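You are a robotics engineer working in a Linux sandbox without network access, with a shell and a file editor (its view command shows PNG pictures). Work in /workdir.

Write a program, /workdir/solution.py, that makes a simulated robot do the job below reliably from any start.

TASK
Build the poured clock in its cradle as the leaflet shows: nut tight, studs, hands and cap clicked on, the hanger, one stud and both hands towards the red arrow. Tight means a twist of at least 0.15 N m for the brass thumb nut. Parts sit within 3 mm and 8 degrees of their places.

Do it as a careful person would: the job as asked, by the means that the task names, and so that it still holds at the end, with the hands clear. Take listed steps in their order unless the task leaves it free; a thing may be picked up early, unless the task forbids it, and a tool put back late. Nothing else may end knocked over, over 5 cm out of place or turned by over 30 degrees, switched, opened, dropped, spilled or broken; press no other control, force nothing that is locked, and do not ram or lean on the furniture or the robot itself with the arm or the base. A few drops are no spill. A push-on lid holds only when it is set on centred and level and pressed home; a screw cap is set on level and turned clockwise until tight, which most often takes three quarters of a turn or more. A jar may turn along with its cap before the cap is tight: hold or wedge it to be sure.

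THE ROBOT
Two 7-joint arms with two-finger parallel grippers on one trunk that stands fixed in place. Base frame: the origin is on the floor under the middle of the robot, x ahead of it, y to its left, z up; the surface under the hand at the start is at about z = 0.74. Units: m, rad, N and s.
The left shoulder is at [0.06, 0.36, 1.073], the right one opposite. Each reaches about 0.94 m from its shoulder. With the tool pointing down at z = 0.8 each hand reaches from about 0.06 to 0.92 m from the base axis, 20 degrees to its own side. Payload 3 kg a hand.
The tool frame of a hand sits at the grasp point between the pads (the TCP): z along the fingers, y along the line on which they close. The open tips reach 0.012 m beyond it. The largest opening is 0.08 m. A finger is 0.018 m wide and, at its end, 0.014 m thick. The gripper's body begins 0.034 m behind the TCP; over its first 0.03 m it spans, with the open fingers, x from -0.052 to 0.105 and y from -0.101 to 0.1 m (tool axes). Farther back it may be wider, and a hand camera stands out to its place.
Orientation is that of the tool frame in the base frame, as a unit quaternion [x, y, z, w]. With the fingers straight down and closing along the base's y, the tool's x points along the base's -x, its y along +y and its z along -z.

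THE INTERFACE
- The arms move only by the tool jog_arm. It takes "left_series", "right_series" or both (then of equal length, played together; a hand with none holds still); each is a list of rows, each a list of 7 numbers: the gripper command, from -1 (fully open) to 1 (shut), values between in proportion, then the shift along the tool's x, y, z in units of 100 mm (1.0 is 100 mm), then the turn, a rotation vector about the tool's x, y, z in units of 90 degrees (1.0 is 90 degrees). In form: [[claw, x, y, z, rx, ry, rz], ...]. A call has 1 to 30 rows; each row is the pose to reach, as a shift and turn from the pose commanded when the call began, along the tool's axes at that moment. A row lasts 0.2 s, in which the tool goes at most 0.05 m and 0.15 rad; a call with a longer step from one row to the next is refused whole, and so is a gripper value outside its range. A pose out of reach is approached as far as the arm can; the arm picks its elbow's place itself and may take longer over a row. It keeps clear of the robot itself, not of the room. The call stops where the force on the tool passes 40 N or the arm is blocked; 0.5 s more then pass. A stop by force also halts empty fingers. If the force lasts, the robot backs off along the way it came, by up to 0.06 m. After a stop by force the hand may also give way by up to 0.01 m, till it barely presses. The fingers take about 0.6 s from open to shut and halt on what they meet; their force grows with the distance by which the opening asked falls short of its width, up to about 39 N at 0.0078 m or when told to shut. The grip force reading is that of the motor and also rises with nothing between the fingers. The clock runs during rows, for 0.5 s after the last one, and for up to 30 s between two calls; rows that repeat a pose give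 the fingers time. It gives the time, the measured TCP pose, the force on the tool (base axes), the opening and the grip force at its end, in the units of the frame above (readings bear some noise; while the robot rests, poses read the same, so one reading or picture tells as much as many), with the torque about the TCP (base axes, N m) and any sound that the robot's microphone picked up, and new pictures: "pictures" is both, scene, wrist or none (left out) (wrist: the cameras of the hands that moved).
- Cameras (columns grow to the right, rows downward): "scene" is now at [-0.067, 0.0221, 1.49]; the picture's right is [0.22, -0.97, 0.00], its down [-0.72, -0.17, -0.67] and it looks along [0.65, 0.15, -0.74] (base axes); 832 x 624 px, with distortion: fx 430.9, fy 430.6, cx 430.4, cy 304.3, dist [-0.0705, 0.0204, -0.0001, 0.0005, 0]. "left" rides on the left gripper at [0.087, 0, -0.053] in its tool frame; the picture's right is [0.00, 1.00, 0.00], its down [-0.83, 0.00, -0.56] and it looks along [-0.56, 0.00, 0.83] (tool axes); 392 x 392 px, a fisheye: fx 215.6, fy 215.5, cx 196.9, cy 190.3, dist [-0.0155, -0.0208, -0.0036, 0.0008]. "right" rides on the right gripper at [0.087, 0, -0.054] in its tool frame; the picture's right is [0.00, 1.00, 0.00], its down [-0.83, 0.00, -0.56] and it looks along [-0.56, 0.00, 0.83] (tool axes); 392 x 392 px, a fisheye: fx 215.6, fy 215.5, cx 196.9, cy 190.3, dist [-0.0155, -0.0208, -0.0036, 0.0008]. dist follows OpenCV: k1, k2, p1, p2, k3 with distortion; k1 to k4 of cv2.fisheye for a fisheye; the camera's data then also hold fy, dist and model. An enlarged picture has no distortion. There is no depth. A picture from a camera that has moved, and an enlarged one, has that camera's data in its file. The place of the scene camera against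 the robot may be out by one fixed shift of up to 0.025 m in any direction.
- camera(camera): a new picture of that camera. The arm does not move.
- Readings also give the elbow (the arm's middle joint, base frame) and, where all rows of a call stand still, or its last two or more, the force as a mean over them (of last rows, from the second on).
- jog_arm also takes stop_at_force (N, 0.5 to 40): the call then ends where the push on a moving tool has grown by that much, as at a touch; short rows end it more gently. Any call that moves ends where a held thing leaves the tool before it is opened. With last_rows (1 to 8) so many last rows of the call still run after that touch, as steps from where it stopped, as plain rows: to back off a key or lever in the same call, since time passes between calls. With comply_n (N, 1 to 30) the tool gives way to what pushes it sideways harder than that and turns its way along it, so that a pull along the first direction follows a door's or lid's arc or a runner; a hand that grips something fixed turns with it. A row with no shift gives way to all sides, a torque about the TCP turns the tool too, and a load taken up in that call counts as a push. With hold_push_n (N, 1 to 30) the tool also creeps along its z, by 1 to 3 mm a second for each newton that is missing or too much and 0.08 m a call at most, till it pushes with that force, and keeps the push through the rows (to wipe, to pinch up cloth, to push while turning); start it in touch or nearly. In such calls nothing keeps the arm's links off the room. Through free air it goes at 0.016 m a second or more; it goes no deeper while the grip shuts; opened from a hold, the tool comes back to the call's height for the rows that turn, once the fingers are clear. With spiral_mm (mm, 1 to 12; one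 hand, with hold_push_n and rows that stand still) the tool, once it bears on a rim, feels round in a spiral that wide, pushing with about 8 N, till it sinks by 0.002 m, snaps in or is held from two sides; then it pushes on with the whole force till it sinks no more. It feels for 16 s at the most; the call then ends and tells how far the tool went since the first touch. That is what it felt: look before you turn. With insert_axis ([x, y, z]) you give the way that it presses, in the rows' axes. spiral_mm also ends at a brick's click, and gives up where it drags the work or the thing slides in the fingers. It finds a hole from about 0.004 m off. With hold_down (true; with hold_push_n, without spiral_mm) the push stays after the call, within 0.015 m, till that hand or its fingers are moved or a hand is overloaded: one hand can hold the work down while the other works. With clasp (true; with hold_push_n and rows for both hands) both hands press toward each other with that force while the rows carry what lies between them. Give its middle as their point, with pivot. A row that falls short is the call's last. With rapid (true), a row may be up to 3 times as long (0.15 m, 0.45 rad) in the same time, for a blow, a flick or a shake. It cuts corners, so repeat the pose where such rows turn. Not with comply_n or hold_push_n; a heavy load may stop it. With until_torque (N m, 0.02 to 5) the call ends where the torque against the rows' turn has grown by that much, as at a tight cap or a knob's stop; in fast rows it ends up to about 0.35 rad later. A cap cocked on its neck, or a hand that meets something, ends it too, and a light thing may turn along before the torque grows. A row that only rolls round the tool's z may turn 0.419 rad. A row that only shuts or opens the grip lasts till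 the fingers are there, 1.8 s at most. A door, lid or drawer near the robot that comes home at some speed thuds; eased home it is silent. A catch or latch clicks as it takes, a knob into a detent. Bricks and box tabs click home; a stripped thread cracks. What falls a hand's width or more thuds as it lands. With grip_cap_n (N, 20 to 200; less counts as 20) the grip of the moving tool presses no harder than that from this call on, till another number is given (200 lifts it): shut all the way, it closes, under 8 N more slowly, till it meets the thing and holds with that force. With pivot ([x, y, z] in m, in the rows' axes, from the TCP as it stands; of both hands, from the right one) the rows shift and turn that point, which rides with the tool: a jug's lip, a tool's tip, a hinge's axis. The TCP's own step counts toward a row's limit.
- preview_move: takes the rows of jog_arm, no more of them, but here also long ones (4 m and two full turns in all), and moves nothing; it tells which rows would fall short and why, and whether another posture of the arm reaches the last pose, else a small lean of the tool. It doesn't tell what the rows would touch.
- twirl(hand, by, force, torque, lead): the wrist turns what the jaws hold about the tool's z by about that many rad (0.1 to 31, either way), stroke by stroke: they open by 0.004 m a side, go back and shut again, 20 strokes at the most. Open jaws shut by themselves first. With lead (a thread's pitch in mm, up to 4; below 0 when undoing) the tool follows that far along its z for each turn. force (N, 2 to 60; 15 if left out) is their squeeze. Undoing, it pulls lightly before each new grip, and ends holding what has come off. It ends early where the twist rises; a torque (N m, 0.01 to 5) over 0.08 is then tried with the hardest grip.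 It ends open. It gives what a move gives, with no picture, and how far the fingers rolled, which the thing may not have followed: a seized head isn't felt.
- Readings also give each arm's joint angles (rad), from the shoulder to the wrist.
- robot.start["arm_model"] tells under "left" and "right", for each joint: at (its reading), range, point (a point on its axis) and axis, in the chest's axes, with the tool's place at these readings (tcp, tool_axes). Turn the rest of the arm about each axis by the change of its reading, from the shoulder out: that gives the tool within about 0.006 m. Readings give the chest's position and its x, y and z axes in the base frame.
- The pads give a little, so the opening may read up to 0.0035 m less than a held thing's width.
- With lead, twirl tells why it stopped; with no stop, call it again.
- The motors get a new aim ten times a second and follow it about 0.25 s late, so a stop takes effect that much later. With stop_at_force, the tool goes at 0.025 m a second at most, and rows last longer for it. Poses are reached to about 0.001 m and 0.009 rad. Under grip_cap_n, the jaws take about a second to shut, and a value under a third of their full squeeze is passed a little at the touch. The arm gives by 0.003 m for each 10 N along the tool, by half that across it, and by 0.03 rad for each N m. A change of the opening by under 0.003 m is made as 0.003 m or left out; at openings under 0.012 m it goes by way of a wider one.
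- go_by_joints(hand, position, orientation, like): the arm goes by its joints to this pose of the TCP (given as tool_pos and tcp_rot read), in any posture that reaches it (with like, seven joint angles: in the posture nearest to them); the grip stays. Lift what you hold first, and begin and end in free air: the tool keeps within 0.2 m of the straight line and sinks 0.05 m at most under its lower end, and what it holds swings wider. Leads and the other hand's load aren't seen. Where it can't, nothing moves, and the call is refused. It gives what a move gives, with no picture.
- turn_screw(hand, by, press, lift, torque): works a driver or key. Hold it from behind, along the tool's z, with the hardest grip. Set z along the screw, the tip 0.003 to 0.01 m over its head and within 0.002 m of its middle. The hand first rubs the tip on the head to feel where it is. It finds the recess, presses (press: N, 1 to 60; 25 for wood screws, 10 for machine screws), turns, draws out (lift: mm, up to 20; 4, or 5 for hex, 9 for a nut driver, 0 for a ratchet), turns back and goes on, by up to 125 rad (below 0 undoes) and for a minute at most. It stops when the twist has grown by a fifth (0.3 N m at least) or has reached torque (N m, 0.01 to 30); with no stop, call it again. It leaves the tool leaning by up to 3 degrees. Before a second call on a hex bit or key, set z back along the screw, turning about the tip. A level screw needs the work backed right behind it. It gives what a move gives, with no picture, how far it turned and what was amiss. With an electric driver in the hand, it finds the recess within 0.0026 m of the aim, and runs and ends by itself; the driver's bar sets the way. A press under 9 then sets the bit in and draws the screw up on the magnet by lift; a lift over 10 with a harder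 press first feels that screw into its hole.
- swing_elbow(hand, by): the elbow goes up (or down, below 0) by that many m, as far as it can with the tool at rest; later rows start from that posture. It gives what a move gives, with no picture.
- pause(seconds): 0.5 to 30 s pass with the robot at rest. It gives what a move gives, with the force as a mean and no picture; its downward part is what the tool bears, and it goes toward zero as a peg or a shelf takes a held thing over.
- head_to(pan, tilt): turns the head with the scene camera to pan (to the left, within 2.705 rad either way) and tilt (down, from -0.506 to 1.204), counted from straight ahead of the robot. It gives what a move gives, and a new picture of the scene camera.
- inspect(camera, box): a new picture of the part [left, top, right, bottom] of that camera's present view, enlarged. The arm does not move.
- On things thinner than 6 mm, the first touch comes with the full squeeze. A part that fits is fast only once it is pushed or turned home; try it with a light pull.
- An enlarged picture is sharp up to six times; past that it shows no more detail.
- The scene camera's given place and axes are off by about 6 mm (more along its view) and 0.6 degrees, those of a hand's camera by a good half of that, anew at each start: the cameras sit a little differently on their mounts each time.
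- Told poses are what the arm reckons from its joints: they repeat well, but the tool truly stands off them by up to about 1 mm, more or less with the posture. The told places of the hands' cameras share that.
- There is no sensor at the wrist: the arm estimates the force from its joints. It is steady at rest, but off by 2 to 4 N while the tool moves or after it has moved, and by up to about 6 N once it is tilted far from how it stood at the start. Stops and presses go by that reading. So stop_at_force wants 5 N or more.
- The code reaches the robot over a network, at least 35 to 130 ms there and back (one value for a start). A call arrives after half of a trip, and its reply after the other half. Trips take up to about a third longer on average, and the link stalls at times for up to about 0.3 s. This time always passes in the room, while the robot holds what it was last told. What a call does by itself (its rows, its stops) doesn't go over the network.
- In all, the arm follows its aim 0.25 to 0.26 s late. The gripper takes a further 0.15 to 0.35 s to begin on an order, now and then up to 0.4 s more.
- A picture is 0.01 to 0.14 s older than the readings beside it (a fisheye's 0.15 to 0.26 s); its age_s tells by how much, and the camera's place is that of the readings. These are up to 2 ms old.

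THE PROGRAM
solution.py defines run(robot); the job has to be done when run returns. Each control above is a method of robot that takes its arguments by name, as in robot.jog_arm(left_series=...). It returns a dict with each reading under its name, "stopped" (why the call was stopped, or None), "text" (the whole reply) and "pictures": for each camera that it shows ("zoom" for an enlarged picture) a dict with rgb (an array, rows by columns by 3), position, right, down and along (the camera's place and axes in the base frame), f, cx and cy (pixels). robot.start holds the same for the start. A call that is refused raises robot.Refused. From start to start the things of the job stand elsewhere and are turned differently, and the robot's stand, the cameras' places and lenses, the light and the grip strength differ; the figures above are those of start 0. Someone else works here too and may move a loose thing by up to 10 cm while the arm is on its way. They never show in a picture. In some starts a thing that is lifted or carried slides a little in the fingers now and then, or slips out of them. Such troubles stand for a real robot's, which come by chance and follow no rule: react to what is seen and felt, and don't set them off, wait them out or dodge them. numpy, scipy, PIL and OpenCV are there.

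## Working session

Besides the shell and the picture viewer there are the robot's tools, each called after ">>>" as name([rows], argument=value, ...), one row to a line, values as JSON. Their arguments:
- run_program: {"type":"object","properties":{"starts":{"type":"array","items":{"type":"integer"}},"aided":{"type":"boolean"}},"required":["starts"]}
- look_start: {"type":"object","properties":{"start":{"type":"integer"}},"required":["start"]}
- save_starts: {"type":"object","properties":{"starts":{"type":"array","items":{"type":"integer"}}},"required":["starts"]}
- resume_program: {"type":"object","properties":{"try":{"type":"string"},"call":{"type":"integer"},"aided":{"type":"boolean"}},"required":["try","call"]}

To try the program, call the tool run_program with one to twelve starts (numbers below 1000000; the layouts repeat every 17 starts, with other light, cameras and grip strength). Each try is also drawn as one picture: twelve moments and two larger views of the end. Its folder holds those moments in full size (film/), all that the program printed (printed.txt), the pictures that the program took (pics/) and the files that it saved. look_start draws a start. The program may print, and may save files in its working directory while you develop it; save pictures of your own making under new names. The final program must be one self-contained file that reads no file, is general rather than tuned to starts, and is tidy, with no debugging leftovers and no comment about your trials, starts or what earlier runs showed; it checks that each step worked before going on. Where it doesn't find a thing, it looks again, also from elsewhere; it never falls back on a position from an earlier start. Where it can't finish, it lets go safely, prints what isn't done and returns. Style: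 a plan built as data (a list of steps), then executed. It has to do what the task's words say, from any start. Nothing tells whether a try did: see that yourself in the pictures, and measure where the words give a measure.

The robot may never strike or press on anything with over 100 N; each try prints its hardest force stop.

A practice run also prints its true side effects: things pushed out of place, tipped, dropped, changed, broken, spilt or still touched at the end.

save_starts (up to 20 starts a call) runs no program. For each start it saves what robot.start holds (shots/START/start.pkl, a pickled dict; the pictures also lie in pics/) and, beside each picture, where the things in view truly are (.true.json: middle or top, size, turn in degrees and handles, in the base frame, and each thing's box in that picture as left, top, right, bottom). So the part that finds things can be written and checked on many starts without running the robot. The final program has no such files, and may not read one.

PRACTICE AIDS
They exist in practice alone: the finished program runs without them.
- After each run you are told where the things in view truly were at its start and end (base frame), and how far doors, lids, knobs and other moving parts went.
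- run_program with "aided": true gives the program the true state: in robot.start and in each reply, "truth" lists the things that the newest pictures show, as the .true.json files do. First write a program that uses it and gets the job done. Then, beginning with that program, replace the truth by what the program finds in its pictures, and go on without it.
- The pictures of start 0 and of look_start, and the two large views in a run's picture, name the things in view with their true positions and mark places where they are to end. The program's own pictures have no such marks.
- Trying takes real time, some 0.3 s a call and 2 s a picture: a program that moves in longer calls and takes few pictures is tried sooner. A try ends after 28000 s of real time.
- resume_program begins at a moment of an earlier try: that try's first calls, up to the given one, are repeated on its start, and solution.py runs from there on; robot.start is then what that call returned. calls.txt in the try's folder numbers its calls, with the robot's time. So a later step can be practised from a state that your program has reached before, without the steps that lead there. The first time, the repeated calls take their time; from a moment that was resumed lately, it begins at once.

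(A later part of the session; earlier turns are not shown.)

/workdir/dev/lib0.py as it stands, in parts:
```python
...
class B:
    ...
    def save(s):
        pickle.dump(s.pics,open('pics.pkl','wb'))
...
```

```bash
cd /workdir; dev/mk final; python3 -m py_compile solution.py && rm -rf __pycache__; awk 'length>120' solution.py | wc -l; grep -n -i -E "debug|TODO|open\(|pickle|truth|np\.save|imwrite|start [0-9]" solution.py; tail -14 solution.py; diff -rq src dev/backup/src_105; ls runs | sed 's/.*start//' | sort -n | uniq | awk '$1>=330 && $1<=400' | tr '\n' ' '
```

```text
0
    Step("cap clicked on", Job.click_on, [Seat("cap", 73, 1.5, 3.5, 3, WHITE_ON + shaft_above(73))]),
]


def run(robot):
    """Carries out the plan, as far as that can be done."""
    job = Job(robot)
    for index, step in enumerate(PLAN):
        if not job.carry_out(step):
            print("Not done: " + "; ".join(step.text for step in PLAN[index:]))
            break
    else:
        print("The clock is built.")
    job.finish()
330 331 332 333 334 335 400 
```

```bash
cd /workdir; sed -n 286,628p src/g_job.py
```

```text
    def spot(self, arm, shape, estimate):
        """Improves an estimate, and that of the held part, from where the hand is. None if the view does not tell."""
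        held = placed(PARTS[arm.load].shape, arm.pose @ arm.hold) if arm.load else []
        view = arm.look(points_of(held + placed(shape, estimate.pose)), 8)
        if arm.load:
            self.check_load(arm)
            if view.is_dazzled(PARTS[arm.load].shape, arm.pose @ arm.hold) or not self.see_load(arm, view):
                return None
            view.blank([arm.pose(solid) for solid in arm.carried()])
        seen = observe(view, shape, estimate)
        is_clear = seen.support > (0.52 if arm.load else 0.45) and not view.is_dazzled(shape, estimate.pose)
        return seen if is_clear else None

    def check_load(self, arm):
        if not arm.grips(arm.load):
            raise Trouble(f"the {arm.load} is not properly between the fingers")

    def see_load(self, arm, view):
        """Sees how the held part sits between the fingers, and tells whether that could be made out."""
        part = PARTS[arm.load]
        view.camera, camera = arm.lens, view.camera
        sight_line = arm.hold.inverse(arm.lens.at) - part.middle
        end_on = abs(sight_line[2]) > 0.9 * norm(sight_line)  # then the outline does not tell the tilt
        turns = np.array([0.3, 0.1 if end_on else 2.5, 2 if part.sides == 2 else 0.3])
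        seen = observe(view, part.shape, guess(arm.hold, (0.1, 0.3, 1), turns))
        if seen.support < 0.6:
            slid = observe(view, part.shape, guess(arm.hold, (2, 0.3, 3), turns * [1, 3, 3]))
            seen = slid if slid.support > max(0.55, seen.support + 0.15) else seen
        view.camera, arm.hold = camera, seen.pose if seen.support > 0.35 else arm.hold
        return seen.support > 0.35

    # ------------------------------------------------------------ at the clock

    def check_cradle(self, arm):
        view = self.head.look(self.clock(points_of(BASE)))
        view.blank([arm.pose(solid) for solid in arm.carried() + [BODY]])
        seen = observe(view, BASE, guess(self.clock, (3, 3, 0.1), (0.1, 0.1, 1)))
        if seen.support < 0.3 or norm(seen.pose.at - self.clock.at) > 9 * MM:
            raise Trouble("the cradle has moved")

    def read_skew(self, arm):
        """Measures the face on the cradle and how its stud holes stand to the arrow. Returns its pose."""
        face = self.clock + POST_TOP * UP
        views = self.examine(face(points_of(PARTS["face"].shape)), 8, arm)
        found = likeliest(views, PARTS["face"].shape, [guess(face, 2, 0.1)])
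        if found.support < 0.6:
            raise Trouble("the face is not where it was")
        self.clock = flat(found.pose.at - POST_TOP * UP, self.clock.yaw)
        self.skew = wrap(hole_bearing(views, found.pose) - self.clock.yaw, 90 * DEG)
        return found.pose

    def locate_nut(self, arm=None):
        """Measures the nut on the shaft, by its top: its side mirrors the face."""
        shape = NUT_TOP + shaft_above(66)
        first = guess(self.clock + 2 * MM * UP, (2, 2, 2), 0.05)
        found = likeliest(self.examine(first.pose(points_of(shape)), 12, arm), shape, [first])
        if found.support < 0.5:
            raise Trouble("the nut is not on the shaft")
        return found._replace(pose=found.pose + FACE_TOP * UP)

    def look_into(self, seat, arm=None):
        """Measures the part that is in a seat or close to it."""
        with suppress(Trouble):
            if seat.kind == "nut":
                return self.locate_nut(arm)
        return self.measure(seat.kind, self.target(seat) + seat.proud * UP, 7, arm)

    def is_seated(self, seat, pose, target):
        offset, askew = target.inverse @ pose, (8 if self.rig.snapped else 4) * DEG
        return (norm(offset.at[:2]) < 4.5 * MM and -4 * MM < offset.at[2] < seat.proud + 2 * MM
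                and offset.tilt < 10 * DEG and (not seat.part.sides or abs(offset.yaw) < askew))

    def glance(self, arm, seat, target):
        """Checks that a part is in its seat, from where the hand is if that will do, and returns its pose."""
        part = seat.part
        shape = [(None, solid) for _, solid in seat.landmark if solid[:, 2].max() > part.height + 2 * MM]
        turns = (3, 3, 5) if part.sides else (0.5, 0.5, 0.1)
        seen = self.spot(arm, part.shape + shape, guess(target + seat.proud / 2 * UP, (1.5, 1.5, 1), turns))
        if not seen or not self.is_seated(seat, seen.pose, target):
            station = arm.aim
            seen = self.look_into(seat, arm)
            if not self.is_seated(seat, seen.pose, target):
                raise Trouble(f"the {seat.kind} is not in its place")
            arm.travel(station, self.terrain)
        return seen.pose


class Handler(Observer):
    """The ways of taking parts, of putting them into their seats, and of getting rid of them again."""

    def __init__(self, robot):
        super().__init__(robot)
        self.begun = None  # the seat whose part is on its way in
        self.jammed = False  # whether that part has to come out again
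        self.setbacks = 0  # how often the held part has failed to go in

    # ------------------------------------------------------------ taking

    def free_spot(self):
        """A bare place on the table that both arms reach."""
        candidates = sorted(block(range(400, 520, 10), range(-200, 201, 20), [TABLE / MM]),
                            key=lambda spot: norm(spot[:2] - [0.46, 0]))
        for margin, spot in product((100, 60, 35), candidates):
            if self.terrain.clearance(spot[None], margin) > -MM:
                return spot
        raise Trouble("there is no free place on the table")

    def stopovers(self, part):
        """The poses in which a part may be put down on the way: upright ones, and ones on its side."""
        spot = self.free_spot()
        upright = spun(Pose(spot - points_of(part.shape)[:, 2].min() * UP))
        lying = [pose @ Pose(rot=turn(y=90 * DEG) @ turn(z=half)) @ Pose(-part.middle)
                 for pose in spun(Pose(spot + part.width / 2 * UP)) for half in (0, np.pi)]
        return upright, lying

    def detours(self, part, start, goals):
        """Sets of poses on the table that take a part nearer to the goals, the most useful first."""
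        upright, lying = self.stopovers(part)
        if start.tilt < 60 * DEG:
            yield upright
        if not part.rolls:
            yield nearly(part, upright)
            yield from (on_edge(part, upright, tilt * DEG) for tilt in (35, 55, 90, 125) if tilt * DEG < start.tilt)
            return
        onward = plan_route(self.arms, self.terrain, part, lying, goals, ALL_LEANS)
        if onward:
            yield nearly(part, [onward.pick @ onward.hold])
        yield [pose @ Pose(rot=start.rot) @ Pose(-part.middle) for pose in spun(Pose(upright[0](part.middle)))]

    def rests(self, seat):
        return alike(seat.part, self.target(seat) + seat.proud * UP)

    def grounded(self, part, pose):
        """The pose set right against the terrain, if it is only a little off: clear of walls and on the ground."""
        points = points_of(part.shape)
        body = pose(points[points[:, 2] >= 0])
        shifts = block(range(-6, 7), range(-6, 7), [0])
        gaps = self.terrain.clearance(body + shifts[:, None], 0)
        shift, gap = min(zip(shifts, gaps), key=lambda choice: norm(choice[0]) - 2 * min(0, choice[1]))
        return pose + (shift - (gap if gap < 2 * MM else 0) * UP) if gap > -3 * MM else pose

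    def take(self, seats, found):
        """Takes a part so that it can go into one of the seats, by way of the table if need be. Returns the arm."""
        kind, part = seats[0].kind, seats[0].part
        for _ in range(4):
            found = found or self.find(kind)
            start = self.grounded(part, found.pose)

            def first_route(choices, leans=ALL_LEANS):
                starts = alike(part, start)
                routes = (plan_route(self.arms, self.terrain, part, starts, goals, leans) for goals in choices)
                return next(filter(None, routes), None)

            if kind == "nut" and self.jammed:  # on edge, the side that faces the robot is next taken for its top
                facing = [pose for pose in self.stopovers(part)[1] if pose.rot[0, 2] > 0.8]
                direct, route = None, first_route([nearly(part, facing)])
            else:
                direct = first_route(map(self.rests, seats), [0.0] if kind == "nut" else ALL_LEANS)
                route = direct or first_route(self.detours(part, start, sum(map(self.rests, seats), [])))
            if not route or self.failures_at(start) > 2:
                self.shift_clear(kind, found, start)
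            else:
                self.pick(kind, found, start, route)
                if direct:
                    return route.arm
                self.put_down(route.arm, route.place @ route.hold)
            found = None
        raise Trouble(f"the {kind} does not come within reach of its place")

    def shift_clear(self, kind, found, start):
        """Pinches an awkwardly lying part wherever the fingers fit and lays it down in the open, or else drags it."""
        body = start(drum(2.5, 38, 47) if kind == "movement" else points_of(PARTS[kind].shape))
        choice = plan_pinch(self.arms, self.terrain, body, max(0, self.failures_at(start) - 1))
        if not choice or kind.endswith("hand") and self.attempt % 3 == 2:
            self.drag(kind, found, start, body)
            return
        arm, tool, opening = choice
        self.close_on(arm, kind, found, start, tool + -0.7 * MM * UP, opening)
        if arm.reading("grip_width") < 0.4 * MM:
            raise Trouble(f"the fingers have missed the {kind}")
        arm.load, arm.hold = kind, tool.inverse @ start
        self.lift(arm, start)
        self.set_aside(arm)

    def drag(self, kind, found, start, body):
        """Draws a part away from what hems it in, under the fingertips."""
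        arm, tool, shift = plan_drag(self.arms, self.terrain, body)
        tool = self.close_on(arm, kind, found, start, tool + 2 * MM * UP, 0.0)
        arm.lower(tool + -6 * MM * UP)
        arm.move(arm.pose + -1.5 * MM * UP, touching=True)
        arm.move(arm.aim + shift, step=1.5 * MM, touching=True, stop_at_force=15)
        arm.rise(0.03)

    def close_on(self, arm, kind, found, start, tool, opening):
        """Shuts the fingers on a part in a tool pose that is set right from close by. Returns that pose."""
        self.park(keep=arm)
        seen = self.sight(arm, tool + 0.025 * UP, PARTS[kind].shape, widened(found, 1.5), min(WIDEST, opening + GAP))
        if not seen:
            raise Trouble(f"the {kind} has moved")
        tool += seen.at - start.at
        arm.grip(opening)
        if arm.lower(tool) > 2 * MM:
            raise Trouble(f"something is in the way at the {kind}")
        arm.grip(0, touching=True)
        return tool

    def pick(self, kind, found, start, route):
        """Lifts a part with the grasp of a route."""
        arm = route.arm
        tool = self.close_on(arm, kind, found, start, route.pick, PARTS[kind].width + GAP)
        if not arm.grips(kind):
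            raise Trouble(f"the fingers do not close on the {kind}")
        place = arm.pose.inverse(tool(route.hold.at))
        arm.load, arm.hold = kind, Pose(place * [1, 0, 1], route.hold.rot)
        self.setbacks = 0
        self.lift(arm, start)
        self.check_load(arm)
        self.jammed = False

    def lift(self, arm, start):
        """Takes up the part between the fingers. If it reaches under the rim of the face, it is drawn out first."""
        self.forget(start)
        for face in [self.clock + POST_TOP * UP] if self.has("face") else self.loose(self.head.survey, "face"):
            away = min((start(PARTS[arm.load].bulk) - face.at) * [1, 1, 0], key=norm)
            if norm(away) < 0.1 and start.at[2] < face.at[2] - 10 * MM:
                arm.rise(10 * MM)
                arm.move(arm.aim + (0.11 / norm(away) - 1) * away, step=4 * MM, touching=True, stop_at_force=8)
        arm.rise(0.03)

    # ------------------------------------------------------------ placing

    def let_go(self, arm):
        arm.move(arm.aim, min(WIDEST, arm.reading("grip_width") + GAP), rest=3, touching=True)
        arm.load, across = None, arm.aim.rot[:, 1]
        along_pads = UP - across[2] * across
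        arm.rise(0.03, along_pads / norm(along_pads))

    def put_down(self, arm, goal):
        """Sets the held part on the table. A clock hand on its tip is folded over, turning between the pads."""
        part = PARTS[arm.load]
        arm.travel(goal @ arm.hold.inverse + 0.015 * UP, self.terrain)
        self.check_load(arm)
        if not self.see_load(arm, arm.look(arm.pose(np.vstack(arm.carried())), 8)):
            raise Trouble(f"the {arm.load} has shifted in the fingers")
        arm.lower(goal @ arm.hold.inverse)
        if part.sides == 2 and goal.rot[2, 0] < -0.9:
            swings = [[1, 0, 0] - 0.97 * turn(y=-angle * DEG)[:, 0] for angle in range(0, 46, 3)]
            arm.follow([arm.aim + part.size * goal.rot @ swing for swing in swings], touching=True)
        self.let_go(arm)

    def insert(self, arm, seats):
        """Puts the held part into the first of the seats that it gets to. Returns its final pose there.

        A doubtful depth is taken for good once the part has stayed clearly higher beside it, or gone no deeper
        all round.
        """
        fingers = finger_points(seats[0].part.width, seats[0].part.width + GAP)
        for seat in seats:
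            tools = [rest @ arm.hold.inverse + 2 * MM * UP for rest in self.rests(seat)]
            _, tool = best_pose([arm], self.terrain, tools, fingers)
            if tool:
                break
        else:
            raise Trouble(f"the {arm.load} cannot be put in as it is held")
        self.begun = seat
        frame, goal = self.target(seat), tool @ arm.hold + -2 * MM * UP
        hover = tool + ((seat.lead + 4 * MM) * UP - 22 * MM * tool.rot[:, 2] * [1, 1, 0])
        mark = self.sight(arm, hover, seat.landmark, guess(frame, (2.5, 2.5, 0.5), (0.1, 0.1, 1.5)))
        if not mark:
            raise Trouble(f"the {seat.kind} and its place are not seen where they were")
        mark = flat([*mark.at[:2], frame.at[2]], mark.yaw if seat.kind == "movement" else frame.yaw)
        tool = mark @ frame.inverse @ goal @ arm.hold.inverse
        misses, ledge = near_misses((0, 1, -1) if seat.kind == "movement" else (0,)), 0.0
        for miss, too_high in [*product(misses[:9], [seat.miss / 6]), *product(misses, [seat.miss / 2])]:
            aimed = Pose(tool.at + turn(z=bearing(tool.rot[:, 1]) - 90 * DEG) @ miss.at, miss.rot @ tool.rot)
            arm.move(aimed + (seat.lead + 2 * MM) * UP, step=4 * MM, stop_at_force=8)
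            height = arm.lower(aimed + -1.5 * MM * UP, slow=seat.lead + 3.5 * MM) - 1.5 * MM
            if height < max(too_high, ledge - 0.7 * seat.miss):
                return mark
            if height > seat.lead + 3.5 * MM:
                raise Trouble(f"something is in the way at the place of the {seat.kind}")
            if height < seat.miss + 2.5 * MM:
                ledge = max(ledge, height)
            arm.rise(4 * MM)
            self.check_load(arm)
        raise Trouble(f"the {seat.kind} does not go into its place")

    def seat_part(self, *seats):
        """Sees to it that a part rests in a seat, the farthest one if it can. Returns the arm and the final pose."""
        seats = sorted(seats, key=lambda seat: -self.target(seat).at[0])
        arm, found = next((arm for arm in self.arms if arm.load), None), None
        if arm or self.begun:
            self.survey_bench()
        if self.begun and not arm:
            target = self.target(self.begun)
            with suppress(Trouble):
                found = self.look_into(self.begun)
            if self.rig.snapped or found and self.is_seated(self.begun, found.pose, target) and not self.jammed:
                place = found.pose.at if found else target.at
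                return self.nearest_arm(place), Pose([*place[:2], target.at[2]], target.rot)
            if found:
                self.map_bench(without=(self.begun.kind, found.pose))
        arm = arm or self.take(seats, found)
        return arm, self.insert(arm, seats)

    # ------------------------------------------------------------ carrying the face

    def is_passable(self, arm, path):
        tools = [tool for tool, _ in path[::3]]
        room = min(self.terrain.clearance(tool(BODY), 5) for tool in tools)
        return room > -2 * MM and all(map(arm.reaches, tools[::3]))

    def lift_face(self, arm, face):
        """Levers the face off its stand and pinches its rim."""
        for heading in np.sign(arm.shoulder[1]) * RIM_HEADINGS:
            under, lever, pinched = lever_path(arm, face.at, heading)
            if self.is_passable(arm, under + lever + pinched):
                break
        else:
            raise Trouble("there is no way to lift the face")
        self.stand = flat(self.stand.at, heading)
        self.park(keep=arm)
        arm.travel(under[0][0], Terrain(self.terrain.heights, [face(points_of(PARTS["face"].shape))]), WIDEST)
        seen = observe(self.head.look(face(drum(110, 0))), PARTS["face"].shape, guess(face, (3, 3, 0.1), 0.1))
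        if seen.support < 0.4 or norm(seen.pose.at - face.at) > 7 * MM:
            raise Trouble("the face has moved")
        arm.follow(*zip(*under), stop_at_force=8)
        arm.follow(*zip(*lever), touching=True)
        arm.grip(0, touching=True)
        arm.follow(*zip(*pinched), touching=True)
        arm.load, arm.hold = "face", pinch(arm)
        arm.move(arm.aim + 0.05 * UP, step=0.01)
        self.check_load(arm)

    def release_over(self, arm, support):
        """Where to loosen the pinch over a support: the place of the face's middle, with the tool's orientation."""
        for (slope, height, askew), heading in product(LAYINGS, np.sign(arm.shoulder[1]) * RIM_HEADINGS):
            release = Pose(support.at + height * MM * UP, rim_grasp(arm, support.at, heading, slope * DEG, 0).rot)
            tool = release @ Pose(-pinch(arm)(PARTS["face"].middle))
            if (abs(wrap(heading - support.yaw, 90 * DEG)) < askew * DEG
                    and self.is_passable(arm, laying_path(arm, tool, support.at[2]))):
                return release
        raise Trouble("there is no way to lay the face down")
```

>>> run_program(starts=[336,337,338,339,340,341,342,343,344,345,346,347])

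```text
start 336: the program ran to its end; ended at 1162 s after 512 calls; force stops 0; side effects: none; picture: runs/106_start336/film.png
truly, at the start (base frame, m): clock cradle middle [0.693, 0.08, 0.763], turned -154.0 degrees; black clock movement middle [0.523, 0.412, 0.773], turned 82.0 degrees; poured clock face middle [0.709, 0.368, 0.782], turned -97.0 degrees; brass thumb nut middle [0.514, -0.317, 0.744], turned -164.0 degrees; brass hour stud middle [0.767, -0.166, 0.756], turned 10.0 degrees; brass hour stud middle [0.719, -0.337, 0.756], turned 12.0 degrees; brass hour stud middle [0.691, -0.216, 0.756], turned -100.0 degrees; brass hour stud middle [0.682, -0.279, 0.756], turned -177.0 degrees; short yellow hand middle [0.64, -0.185, 0.759], turned -90.0 degrees; long white hand middle [0.649, -0.245, 0.759], turned -90.0 degrees; red centre cap middle [0.777, -0.37, 0.744], turned 162.0 degrees; clock face board middle [0.66, 0.374, 0.759], turned -97.0 degrees; clock hand board middle [0.678, -0.25, 0.749], turned -90.0 degrees; clock leaflet middle [0.943, 0.05, 0.873], turned -90.0 degrees
truly, at the end (base frame, m): clock cradle middle [0.693, 0.08, 0.763], turned -154.0 degrees; black clock movement middle [0.692, 0.085, 0.794], turned -154.0 degrees; poured clock face middle [0.688, 0.094, 0.789], turned -65.0 degrees; brass thumb nut middle [0.688, 0.094, 0.796], turned -144.0 degrees; brass hour stud middle [0.658, 0.158, 0.794], turned 60.0 degrees; brass hour stud middle [0.623, 0.064, 0.794], turned 52.0 degrees; brass hour stud middle [0.752, 0.123, 0.794], turned -72.0 degrees; brass hour stud middle [0.717, 0.029, 0.794], turned -107.0 degrees; short yellow hand middle [0.696, 0.077, 0.805], turned -153.0 degrees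; long white hand middle [0.7, 0.069, 0.811], turned -154.0 degrees; red centre cap middle [0.688, 0.094, 0.818], turned 113.0 degrees; clock face board middle [0.66, 0.374, 0.759], turned -97.0 degrees
movement into the nest, hanger to the arrow: the movement has slipped out of the fingers
first stud clicked in: the stud has slipped out of the fingers
The clock is built.

start 337: the program ran to its end; ended at 1053 s after 474 calls; force stops 0; side effects: none; picture: runs/106_start337/film.png
truly, at the start (base frame, m): clock cradle middle [0.727, -0.038, 0.763], turned 79.0 degrees; black clock movement middle [0.56, 0.28, 0.773], turned 158.0 degrees; poured clock face middle [0.734, 0.273, 0.782], turned -78.0 degrees; brass thumb nut middle [0.448, -0.242, 0.744], turned -168.0 degrees; brass hour stud middle [0.687, -0.333, 0.756], turned -61.0 degrees; short yellow hand middle [0.69, -0.235, 0.759], turned -90.0 degrees; long white hand middle [0.699, -0.295, 0.759], turned -90.0 degrees; clock face board middle [0.685, 0.263, 0.759], turned -78.0 degrees; clock hand board middle [0.728, -0.3, 0.749], turned -90.0 degrees
truly, at the end (base frame, m): clock cradle middle [0.728, -0.039, 0.763], turned 79.0 degrees; black clock movement middle [0.734, -0.039, 0.794], turned 79.0 degrees; poured clock face middle [0.743, -0.042, 0.789], turned -100.0 degrees; brass thumb nut middle [0.743, -0.041, 0.796], turned 176.0 degrees; brass hour stud middle [0.755, 0.028, 0.794], turned -152.0 degrees; brass hour stud middle [0.813, -0.054, 0.794], turned 3.0 degrees; brass hour stud middle [0.673, -0.029, 0.794], turned 134.0 degrees; brass hour stud middle [0.731, -0.111, 0.794], turned 83.0 degrees; short yellow hand middle [0.725, -0.037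, 0.805], turned 79.0 degrees; long white hand middle [0.716, -0.035, 0.811], turned 79.0 degrees; red centre cap middle [0.743, -0.041, 0.818], turned 87.0 degrees
movement into the nest, hanger to the arrow: the movement has slipped out of the fingers
The clock is built.

start 338: the program ran to its end; ended at 1200 s after 542 calls; force stops 0; side effects: none; picture: runs/106_start338/film.png
truly, at the start (base frame, m): clock cradle middle [0.741, -0.081, 0.763], turned 160.0 degrees; black clock movement middle [0.621, 0.129, 0.773], turned -173.0 degrees; poured clock face middle [0.766, 0.261, 0.782], turned -82.0 degrees; brass thumb nut middle [0.684, -0.314, 0.753], turned -167.0 degrees; short yellow hand middle [0.74, -0.285, 0.759], turned -90.0 degrees; long white hand middle [0.749, -0.345, 0.759], turned -90.0 degrees; clock hand board middle [0.778, -0.35, 0.749], turned -90.0 degrees
truly, at the end (base frame, m): clock cradle middle [0.741, -0.081, 0.763], turned 160.0 degrees; black clock movement middle [0.744, -0.074, 0.794], turned 160.0 degrees; poured clock face middle [0.748, -0.066, 0.789], turned -110.0 degrees; brass thumb nut middle [0.748, -0.066, 0.796], turned -154.0 degrees; brass hour stud middle [0.724, -0.132, 0.794], turned 175.0 degrees; brass hour stud middle [0.681, -0.042, 0.794], turned 58.0 degrees; brass hour stud middle [0.772, 0.001, 0.794], turned -88.0 degrees; short yellow hand middle [0.741, -0.083, 0.805], turned 158.0 degrees; long white hand middle [0.738, -0.091, 0.811], turned 160.0 degrees; red centre cap middle [0.748, -0.066, 0.818], turned -21.0 degrees
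nut tight, a stud hole to the arrow: the nut has slipped out of the fingers
The clock is built.

start 339: the program ran to its end; ended at 1313 s after 554 calls; force stops 0; side effects: none; picture: runs/106_start339/film.png
truly, at the start (base frame, m): clock cradle middle [0.639, 0.116, 0.763], turned 103.0 degrees; black clock movement middle [0.529, 0.363, 0.773], turned 109.0 degrees; poured clock face middle [0.698, 0.428, 0.782], turned -94.0 degrees; brass thumb nut middle [0.546, -0.061, 0.753], turned -43.0 degrees; brass hour stud middle [0.647, -0.171, 0.756], turned -105.0 degrees; brass hour stud middle [0.682, -0.248, 0.756], turned -118.0 degrees; brass hour stud middle [0.694, -0.038, 0.756], turned 65.0 degrees; brass hour stud middle [0.723, -0.246, 0.756], turned 151.0 degrees; short yellow hand middle [0.623, -0.08, 0.759], turned -87.0 degrees; long white hand middle [0.635, -0.139, 0.759], turned -87.0 degrees; red centre cap middle [0.75, -0.148, 0.753], turned -75.0 degrees; clock hand board middle [0.664, -0.143, 0.749], turned -87.0 degrees; clock face board middle [0.648, 0.431, 0.759], turned -94.0 degrees; clock leaflet middle [0.938, 0.152, 0.873], turned -92.0 degrees
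truly, at the end (base frame, m): clock cradle middle [0.639, 0.116, 0.763], turned 103.0 degrees; black clock movement middle [0.646, 0.117, 0.794], turned 103.0 degrees; poured clock face middle [0.654, 0.119, 0.789], turned -77.0 degrees; brass thumb nut middle [0.655, 0.119, 0.796], turned -22.0 degrees; brass hour stud middle [0.724, 0.135, 0.794], turned -61.0 degrees; brass hour stud middle [0.639, 0.188, 0.794], turned -90.0 degrees; brass hour stud middle [0.67, 0.05, 0.794], turned 69.0 degrees; brass hour stud middle [0.585, 0.103, 0.794], turned -156.0 degrees; short yellow hand middle [0.637, 0.115, 0.805], turned 102.0 degrees; long white hand middle [0.629, 0.113, 0.811], turned 103.0 degrees; red centre cap middle [0.655, 0.119, 0.818], turned -59.0 degrees; clock face board middle [0.648, 0.431, 0.759], turned -94.0 degrees
fourth stud clicked in: the stud has slipped out of the fingers
cap clicked on: the cap has slipped out of the fingers
The clock is built.

start 340: the program ran to its end; ended at 1320 s after 559 calls; force stops 0; side effects: none; picture: runs/106_start340/film.png
truly, at the start (base frame, m): clock cradle middle [0.697, 0.156, 0.763], turned 82.0 degrees; black clock movement middle [0.519, 0.472, 0.773], turned 141.0 degrees; poured clock face middle [0.715, 0.483, 0.782], turned -91.0 degrees; brass thumb nut middle [0.518, -0.181, 0.749], turned -162.0 degrees; brass hour stud middle [0.682, -0.274, 0.747], turned 53.0 degrees; brass hour stud middle [0.643, -0.219, 0.756], turned 173.0 degrees; brass hour stud middle [0.749, -0.214, 0.756], turned 124.0 degrees; brass hour stud middle [0.65, -0.114, 0.756], turned -118.0 degrees; short yellow hand middle [0.64, -0.085, 0.759], turned -90.0 degrees; long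 white hand middle [0.649, -0.145, 0.759], turned -90.0 degrees; red centre cap middle [0.696, -0.203, 0.753], turned -131.0 degrees; clock hand board middle [0.678, -0.15, 0.749], turned -90.0 degrees; clock face board middle [0.665, 0.484, 0.759], turned -91.0 degrees; clock leaflet middle [0.946, 0.094, 0.873], turned -89.0 degrees
truly, at the end (base frame, m): clock cradle middle [0.697, 0.156, 0.763], turned 82.0 degrees; black clock movement middle [0.704, 0.155, 0.794], turned 82.0 degrees; poured clock face middle [0.714, 0.154, 0.789], turned -98.0 degrees; brass thumb nut middle [0.713, 0.153, 0.796], turned 153.0 degrees; brass hour stud middle [0.723, 0.224, 0.794], turned -2.0 degrees; brass hour stud middle [0.784, 0.144, 0.794], turned -164.0 degrees; brass hour stud middle [0.643, 0.164, 0.794], turned 145.0 degrees; brass hour stud middle [0.704, 0.084, 0.794], turned -126.0 degrees; short yellow hand middle [0.695, 0.156, 0.805], turned 82.0 degrees; long white hand middle [0.686, 0.157, 0.811], turned 81.0 degrees; red centre cap middle [0.713, 0.153, 0.818], turned -108.0 degrees; clock face board middle [0.665, 0.484, 0.759], turned -91.0 degrees
first stud clicked in: the stud has slipped out of the fingers
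The clock is built.

start 341: the program ran to its end; ended at 1119 s after 502 calls; force stops 1, the hardest at 41 N; side effects: none; picture: runs/106_start341/film.png
truly, at the start (base frame, m): clock cradle middle [0.645, 0.154, 0.763], turned -64.0 degrees; black clock movement middle [0.381, 0.333, 0.764], turned 19.0 degrees; poured clock face middle [0.728, 0.45, 0.782], turned -90.0 degrees; brass thumb nut middle [0.571, -0.244, 0.753], turned 12.0 degrees; brass hour stud middle [0.72, -0.219, 0.756], turned -16.0 degrees; brass hour stud middle [0.697, -0.051, 0.756], turned 0.0 degrees; brass hour stud middle [0.616, -0.249, 0.756], turned 145.0 degrees; brass hour stud middle [0.74, -0.299, 0.746], turned 28.0 degrees; short yellow hand middle [0.634, -0.082, 0.759], turned -92.0 degrees; long white hand middle [0.641, -0.142, 0.759], turned -92.0 degrees; clock hand board middle [0.669, -0.148, 0.749], turned -92.0 degrees; clock face board middle [0.678, 0.45, 0.759], turned -90.0 degrees; clock leaflet middle [0.941, 0.169, 0.873], turned -90.0 degrees
truly, at the end (base frame, m): clock cradle middle [0.645, 0.153, 0.763], turned -64.0 degrees; black clock movement middle [0.641, 0.151, 0.794], turned -64.0 degrees; poured clock face middle [0.632, 0.146, 0.789], turned -65.0 degrees; brass thumb nut middle [0.633, 0.147, 0.796], turned 21.0 degrees; brass hour stud middle [0.602, 0.21, 0.794], turned 10.0 degrees; brass hour stud middle [0.663, 0.082, 0.794], turned 10.0 degrees; brass hour stud middle [0.696, 0.177, 0.794], turned 172.0 degrees; brass hour stud middle [0.568, 0.116, 0.794], turned -160.0 degrees; short yellow hand middle [0.649, 0.155, 0.805], turned -63.0 degrees; long white hand middle [0.657, 0.159, 0.811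], turned -63.0 degrees; red centre cap middle [0.633, 0.147, 0.818], turned 165.0 degrees; clock face board middle [0.678, 0.45, 0.759], turned -90.0 degrees
cap clicked on: the cap is not where it was seen
The clock is built.

start 342: the program ran to its end; ended at 1138 s after 499 calls; force stops 0; side effects: none; picture: runs/106_start342/film.png
truly, at the start (base frame, m): clock cradle middle [0.724, 0.07, 0.763], turned -105.0 degrees; black clock movement middle [0.605, 0.279, 0.773], turned 65.0 degrees; poured clock face middle [0.76, 0.345, 0.782], turned -85.0 degrees; brass thumb nut middle [0.632, -0.375, 0.75], turned -14.0 degrees; brass hour stud middle [0.741, -0.201, 0.756], turned 4.0 degrees; short yellow hand middle [0.675, -0.188, 0.759], turned -86.0 degrees; long white hand middle [0.689, -0.248, 0.759], turned -86.0 degrees; red centre cap middle [0.806, -0.34, 0.753], turned -164.0 degrees; clock hand board middle [0.718, -0.25, 0.749], turned -86.0 degrees; clock face board middle [0.71, 0.341, 0.759], turned -85.0 degrees
truly, at the end (base frame, m): clock cradle middle [0.724, 0.07, 0.763], turned -105.0 degrees; black clock movement middle [0.719, 0.072, 0.794], turned -105.0 degrees; poured clock face middle [0.711, 0.075, 0.789], turned -105.0 degrees; brass thumb nut middle [0.711, 0.075, 0.796], turned 74.0 degrees; brass hour stud middle [0.78, 0.057, 0.794], turned 18.0 degrees; brass hour stud middle [0.693, 0.007, 0.794], turned -163.0 degrees; brass hour stud middle [0.729, 0.144, 0.794], turned -66.0 degrees; brass hour stud middle [0.642, 0.093, 0.794], turned -53.0 degrees; short yellow hand middle [0.728, 0.07, 0.805], turned -105.0 degrees; long white hand middle [0.737, 0.068, 0.811], turned -103.0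 degrees; red centre cap middle [0.711, 0.075, 0.818], turned -135.0 degrees
The clock is built.

start 343: the program ran to its end; ended at 1081 s after 469 calls; force stops 0; side effects: none; picture: runs/106_start343/film.png
truly, at the start (base frame, m): clock cradle middle [0.678, 0.0, 0.763], turned -90.0 degrees; black clock movement middle [0.503, 0.188, 0.769], turned 115.0 degrees; poured clock face middle [0.728, 0.3, 0.782], turned -90.0 degrees; brass thumb nut middle [0.567, -0.256, 0.753], turned 158.0 degrees; brass hour stud middle [0.761, -0.281, 0.756], turned -11.0 degrees; brass hour stud middle [0.695, -0.299, 0.756], turned 93.0 degrees; brass hour stud middle [0.683, -0.198, 0.756], turned -173.0 degrees; short yellow hand middle [0.633, -0.233, 0.759], turned -98.0 degrees; long white hand middle [0.634, -0.294, 0.759], turned -98.0 degrees; red centre cap middle [0.735, -0.32, 0.753], turned -162.0 degrees; clock hand board middle [0.662, -0.303, 0.749], turned -98.0 degrees; clock face board middle [0.678, 0.3, 0.759], turned -90.0 degrees
truly, at the end (base frame, m): clock cradle middle [0.678, 0.0, 0.763], turned -90.0 degrees; black clock movement middle [0.673, 0.0, 0.794], turned -90.0 degrees; poured clock face middle [0.664, 0.0, 0.789], turned -90.0 degrees; brass thumb nut middle [0.664, 0.0, 0.796], turned 156.0 degrees; brass hour stud middle [0.664, 0.071, 0.794], turned 21.0 degrees; brass hour stud middle [0.593, 0.0, 0.794], turned 13.0 degrees; brass hour stud middle [0.664, -0.071, 0.794], turned 123.0 degrees; brass hour stud middle [0.735, 0.0, 0.794], turned -160.0 degrees; short yellow hand middle [0.682, 0.0, 0.805], turned -90.0 degrees; long white hand middle [0.691, 0.0, 0.811], turned -90.0 degrees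; red centre cap middle [0.664, 0.0, 0.818], turned -134.0 degrees
The clock is built.

start 344: the program ran to its end; ended at 1133 s after 491 calls; force stops 0; side effects: none; picture: runs/106_start344/film.png
truly, at the start (base frame, m): clock cradle middle [0.694, 0.037, 0.763], turned 104.0 degrees; black clock movement middle [0.513, 0.298, 0.773], turned 48.0 degrees; poured clock face middle [0.676, 0.332, 0.782], turned -97.0 degrees; brass thumb nut middle [0.397, -0.166, 0.744], turned -25.0 degrees; brass hour stud middle [0.739, -0.278, 0.756], turned 111.0 degrees; brass hour stud middle [0.671, -0.357, 0.756], turned -138.0 degrees; brass hour stud middle [0.824, -0.305, 0.756], turned 127.0 degrees; brass hour stud middle [0.711, -0.239, 0.756], turned 102.0 degrees; short yellow hand middle [0.64, -0.185, 0.759], turned -90.0 degrees; long white hand middle [0.649, -0.245, 0.759], turned -90.0 degrees; red centre cap middle [0.686, -0.169, 0.753], turned -86.0 degrees; clock hand board middle [0.678, -0.25, 0.749], turned -90.0 degrees; clock face board middle [0.626, 0.337, 0.759], turned -97.0 degrees
truly, at the end (base frame, m): clock cradle middle [0.694, 0.037, 0.763], turned 104.0 degrees; black clock movement middle [0.701, 0.039, 0.794], turned 104.0 degrees; poured clock face middle [0.709, 0.04, 0.789], turned -75.0 degrees; brass thumb nut middle [0.709, 0.041, 0.796], turned -11.0 degrees; brass hour stud middle [0.691, 0.109, 0.794], turned 143.0 degrees; brass hour stud middle [0.727, -0.028, 0.794], turned -109.0 degrees; brass hour stud middle [0.64, 0.022, 0.794], turned 159.0 degrees; brass hour stud middle [0.778, 0.058, 0.794], turned 117.0 degrees; short yellow hand middle [0.692, 0.037, 0.805], turned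 103.0 degrees; long white hand middle [0.683, 0.035, 0.811], turned 103.0 degrees; red centre cap middle [0.709, 0.041, 0.818], turned -108.0 degrees; clock face board middle [0.626, 0.338, 0.759], turned -97.0 degrees
nut tight, a stud hole to the arrow: the nut is not where it was seen
The clock is built.

start 345: the program ran to its end; ended at 1092 s after 503 calls; force stops 0; side effects: none; picture: runs/106_start345/film.png
truly, at the start (base frame, m): clock cradle middle [0.747, 0.002, 0.763], turned 0.0 degrees; black clock movement middle [0.568, 0.279, 0.772], turned -101.0 degrees; poured clock face middle [0.774, 0.276, 0.782], turned -89.0 degrees; brass thumb nut middle [0.564, -0.25, 0.749], turned 13.0 degrees; brass hour stud middle [0.8, -0.332, 0.756], turned -164.0 degrees; brass hour stud middle [0.782, -0.253, 0.756], turned 176.0 degrees; brass hour stud middle [0.666, -0.212, 0.756], turned -35.0 degrees; brass hour stud middle [0.791, -0.406, 0.756], turned -45.0 degrees; short yellow hand middle [0.686, -0.243, 0.759], turned -92.0 degrees; long white hand middle [0.693, -0.303, 0.759], turned -92.0 degrees; red centre cap middle [0.826, -0.176, 0.744], turned -116.0 degrees; clock face board middle [0.724, 0.274, 0.759], turned -89.0 degrees; clock hand board middle [0.721, -0.309, 0.749], turned -92.0 degrees; clock leaflet middle [0.997, 0.01, 0.873], turned -90.0 degrees
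truly, at the end (base frame, m): clock cradle middle [0.747, 0.002, 0.763], turned 0.0 degrees; black clock movement middle [0.748, -0.003, 0.794], turned 0.0 degrees; poured clock face middle [0.748, -0.012, 0.789], turned -92.0 degrees; brass thumb nut middle [0.748, -0.012, 0.796], turned -36.0 degrees; brass hour stud middle [0.745, -0.083, 0.794], turned -151.0 degrees; brass hour stud middle [0.819, -0.014, 0.794], turned -167.0 degrees; brass hour stud middle [0.75, 0.059, 0.794], turned -63.0 degrees; brass hour stud middle [0.677, -0.01, 0.794], turned -16.0 degrees; short yellow hand middle [0.748, 0.006, 0.805], turned -1.0 degrees; long white hand middle [0.748, 0.015, 0.811], turned -1.0 degrees; red centre cap middle [0.748, -0.012, 0.818], turned -131.0 degrees
first stud clicked in: the stud is not where it was seen
The clock is built.

start 346: the program ran to its end; ended at 1446 s after 617 calls; force stops 0; side effects: none; picture: runs/106_start346/film.png
truly, at the start (base frame, m): clock cradle middle [0.686, -0.07, 0.763], turned 90.0 degrees; black clock movement middle [0.539, 0.274, 0.773], turned 166.0 degrees; poured clock face middle [0.7, 0.333, 0.782], turned -100.0 degrees; brass thumb nut middle [0.395, -0.247, 0.744], turned -66.0 degrees; brass hour stud middle [0.842, -0.361, 0.746], turned 92.0 degrees; brass hour stud middle [0.738, -0.201, 0.756], turned -161.0 degrees; brass hour stud middle [0.752, -0.285, 0.756], turned 69.0 degrees; brass hour stud middle [0.785, -0.42, 0.747], turned -42.0 degrees; short yellow hand middle [0.64, -0.235, 0.759], turned -90.0 degrees; long white hand middle [0.649, -0.295, 0.759], turned -90.0 degrees; red centre cap middle [0.724, -0.281, 0.753], turned -14.0 degrees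; clock hand board middle [0.678, -0.3, 0.749], turned -90.0 degrees; clock face board middle [0.651, 0.342, 0.759], turned -100.0 degrees; clock leaflet middle [0.95, 0.008, 0.873], turned -90.0 degrees
truly, at the end (base frame, m): clock cradle middle [0.686, -0.07, 0.763], turned 90.0 degrees; black clock movement middle [0.692, -0.069, 0.794], turned 90.0 degrees; poured clock face middle [0.701, -0.068, 0.789], turned -90.0 degrees; brass thumb nut middle [0.701, -0.069, 0.796], turned -58.0 degrees; brass hour stud middle [0.63, -0.069, 0.794], turned -149.0 degrees; brass hour stud middle [0.772, -0.068, 0.794], turned 153.0 degrees; brass hour stud middle [0.702, -0.139, 0.794], turned 87.0 degrees; brass hour stud middle [0.701, 0.003, 0.794], turned -100.0 degrees; short yellow hand middle [0.683, -0.069, 0.805], turned 90.0 degrees; long white hand middle [0.674, -0.069, 0.811], turned 90.0 degrees; red centre cap middle [0.701, -0.069, 0.818], turned 15.0 degrees; clock face board middle [0.651, 0.343, 0.759], turned -100.0 degrees
nut tight, a stud hole to the arrow: the nut has slipped out of the fingers
nut tight, a stud hole to the arrow: the face has turned away from the arrow
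cap clicked on: the cap has slipped out of the fingers
The clock is built.

start 347: the program ran to its end; ended at 1081 s after 472 calls; force stops 0; side effects: none; picture: runs/106_start347/film.png
truly, at the start (base frame, m): clock cradle middle [0.641, 0.084, 0.763], turned -114.0 degrees; black clock movement middle [0.35, 0.275, 0.764], turned 46.0 degrees; poured clock face middle [0.728, 0.35, 0.782], turned -90.0 degrees; brass thumb nut middle [0.545, -0.333, 0.753], turned 19.0 degrees; brass hour stud middle [0.719, -0.198, 0.756], turned 24.0 degrees; brass hour stud middle [0.757, -0.333, 0.756], turned 119.0 degrees; brass hour stud middle [0.645, -0.149, 0.756], turned -38.0 degrees; brass hour stud middle [0.789, -0.35, 0.756], turned 89.0 degrees; short yellow hand middle [0.637, -0.178, 0.759], turned -92.0 degrees; long white hand middle [0.645, -0.238, 0.759], turned -92.0 degrees; red centre cap middle [0.634, -0.287, 0.753], turned 179.0 degrees; clock face board middle [0.678, 0.35, 0.759], turned -90.0 degrees; clock hand board middle [0.673, -0.244, 0.749], turned -92.0 degrees; clock leaflet middle [0.949, 0.057, 0.873], turned -90.0 degrees
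truly, at the end (base frame, m): clock cradle middle [0.64, 0.084, 0.763], turned -114.0 degrees; black clock movement middle [0.636, 0.087, 0.794], turned -113.0 degrees; poured clock face middle [0.627, 0.091, 0.789], turned -112.0 degrees; brass thumb nut middle [0.627, 0.09, 0.796], turned 39.0 degrees; brass hour stud middle [0.654, 0.156, 0.794], turned 51.0 degrees; brass hour stud middle [0.6, 0.025, 0.794], turned 155.0 degrees; brass hour stud middle [0.693, 0.064, 0.794], turned -77.0 degrees; brass hour stud middle [0.561, 0.118, 0.794], turned 37.0 degrees; short yellow hand middle [0.644, 0.083, 0.805], turned -114.0 degrees; long white hand middle [0.652, 0.08, 0.811], turned -113.0 degrees; red centre cap middle [0.627, 0.09, 0.818], turned -145.0 degrees
movement into the nest, hanger to the arrow: the movement is not where it was seen
The clock is built.
```

```bash
cd /workdir; cat src/[a-z]_*.py | cmp - solution.py && echo "solution.py = final build"; cp solution.py dev/backup/solution_106.py; ls runs/106_start338 runs/106_start338/film; cat runs/106_start338/printed.txt; for s in 336 337 338 339 340 341 342 343 344 345 346 347; do echo -n "$s: clicks "; grep -c -i click runs/106_start$s/calls.txt; done; tail -5 runs/106_start338/calls.txt | cut -c1-250
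```

```text
solution.py = final build
runs/106_start338:
calls.txt
film
film.png
pics
printed.txt
solution.py

runs/106_start338/film:
00_0s.png
01_45s.png
02_80s.png
03_130s.png
04_167s.png
05_247s.png
06_336s.png
07_522s.png
08_646s.png
09_891s.png
10_1042s.png
11_1200s.png
nut tight, a stud hole to the arrow: the nut has slipped out of the fingers
The clock is built.
336: clicks 0
337: clicks 0
338: clicks 0
339: clicks 0
340: clicks 0
341: clicks 0
342: clicks 0
343: clicks 0
344: clicks 0
345: clicks 0
346: clicks 0
347: clicks 0
538 1189.0 s inspect
539 1190.6 s jog_arm
540 1192.0 s jog_arm
541 1198.7 s jog_arm
542 1200.4 s jog_arm
```

View /workdir/runs/106_start338/film.png

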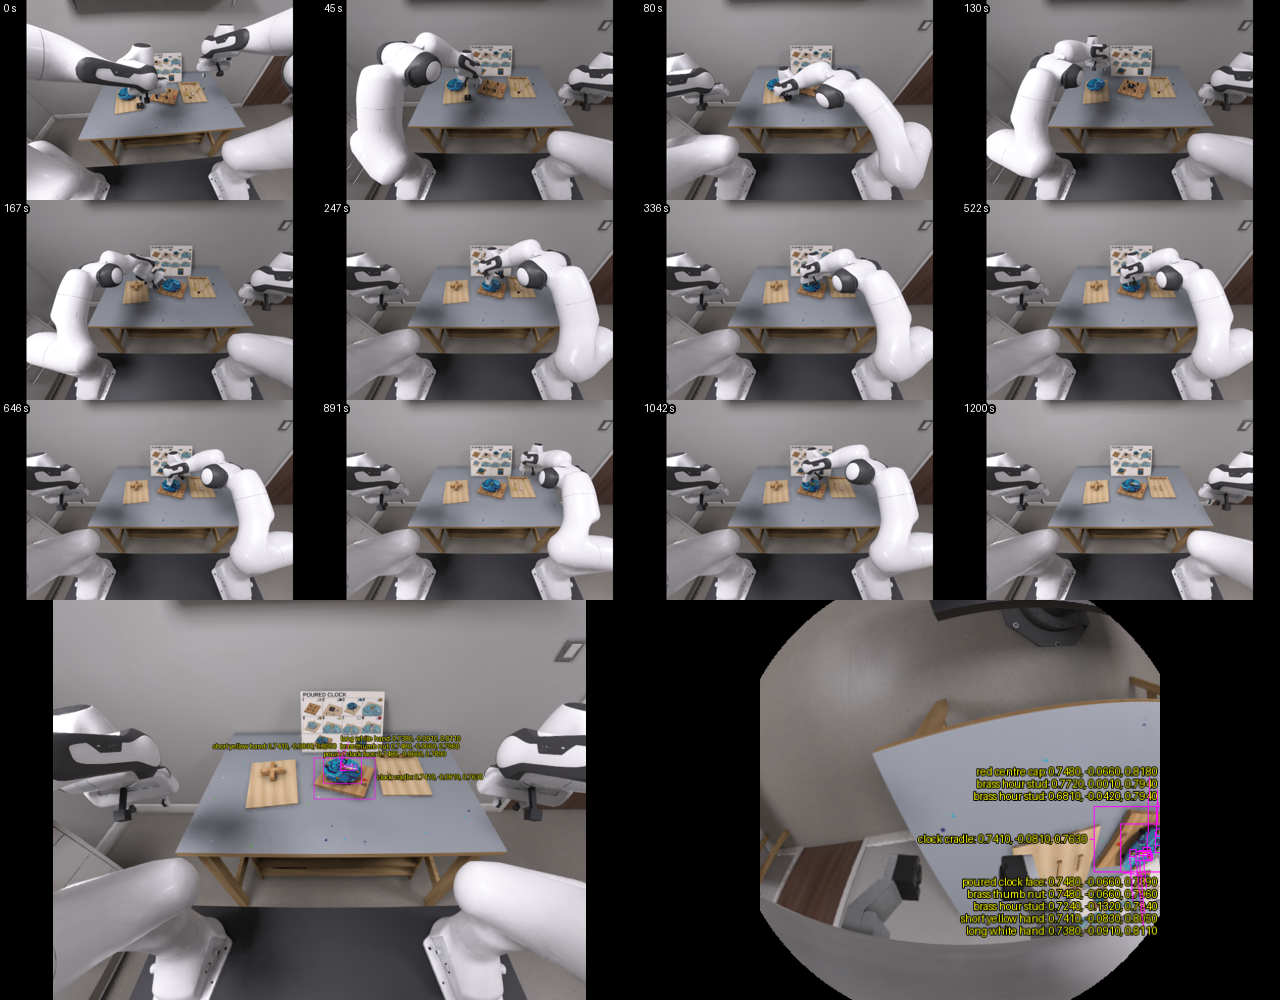

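```bash
cd /workdir; ls runs/106_start338/pics/*.png | tail -22; cat > /tmp/c338.py <<'E'
import glob, json, numpy as np
from PIL import Image, ImageDraw
fs = sorted(glob.glob('/workdir/runs/106_start338/pics/*.png'))[-12:]
W=420
m = Image.new('RGB',(W*4,W*3))
for i,f in enumerate(fs):
    im=Image.open(f).convert('RGB'); im.thumbnail((W,W)); 
    ImageDraw.Draw(im).text((4,4),f.split('/')[-1],fill=(255,255,0))
    m.paste(im,(W*(i%4),W*(i//4)))
m.save('/tmp/m.png')
E
python3 /tmp/c338.py
```

```text
runs/106_start338/pics/475_zoom.png
runs/106_start338/pics/477_zoom.png
runs/106_start338/pics/504_zoom.png
runs/106_start338/pics/508_zoom.png
runs/106_start338/pics/509_zoom.png
runs/106_start338/pics/512_zoom.png
runs/106_start338/pics/514_zoom.png
runs/106_start338/pics/517_zoom.png
runs/106_start338/pics/521_zoom.png
runs/106_start338/pics/528_zoom.png
runs/106_start338/pics/531_zoom.png
runs/106_start338/pics/542_zoom.png
runs/106_start338/pics/545_zoom.png
runs/106_start338/pics/546_zoom.png
runs/106_start338/pics/549_zoom.png
runs/106_start338/pics/551_zoom.png
runs/106_start338/pics/554_zoom.png
runs/106_start338/pics/556_zoom.png
runs/106_start338/pics/564_zoom.png
runs/106_start338/pics/566_zoom.png
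runs/106_start338/pics/573_zoom.png
runs/106_start338/pics/588_zoom.png
```

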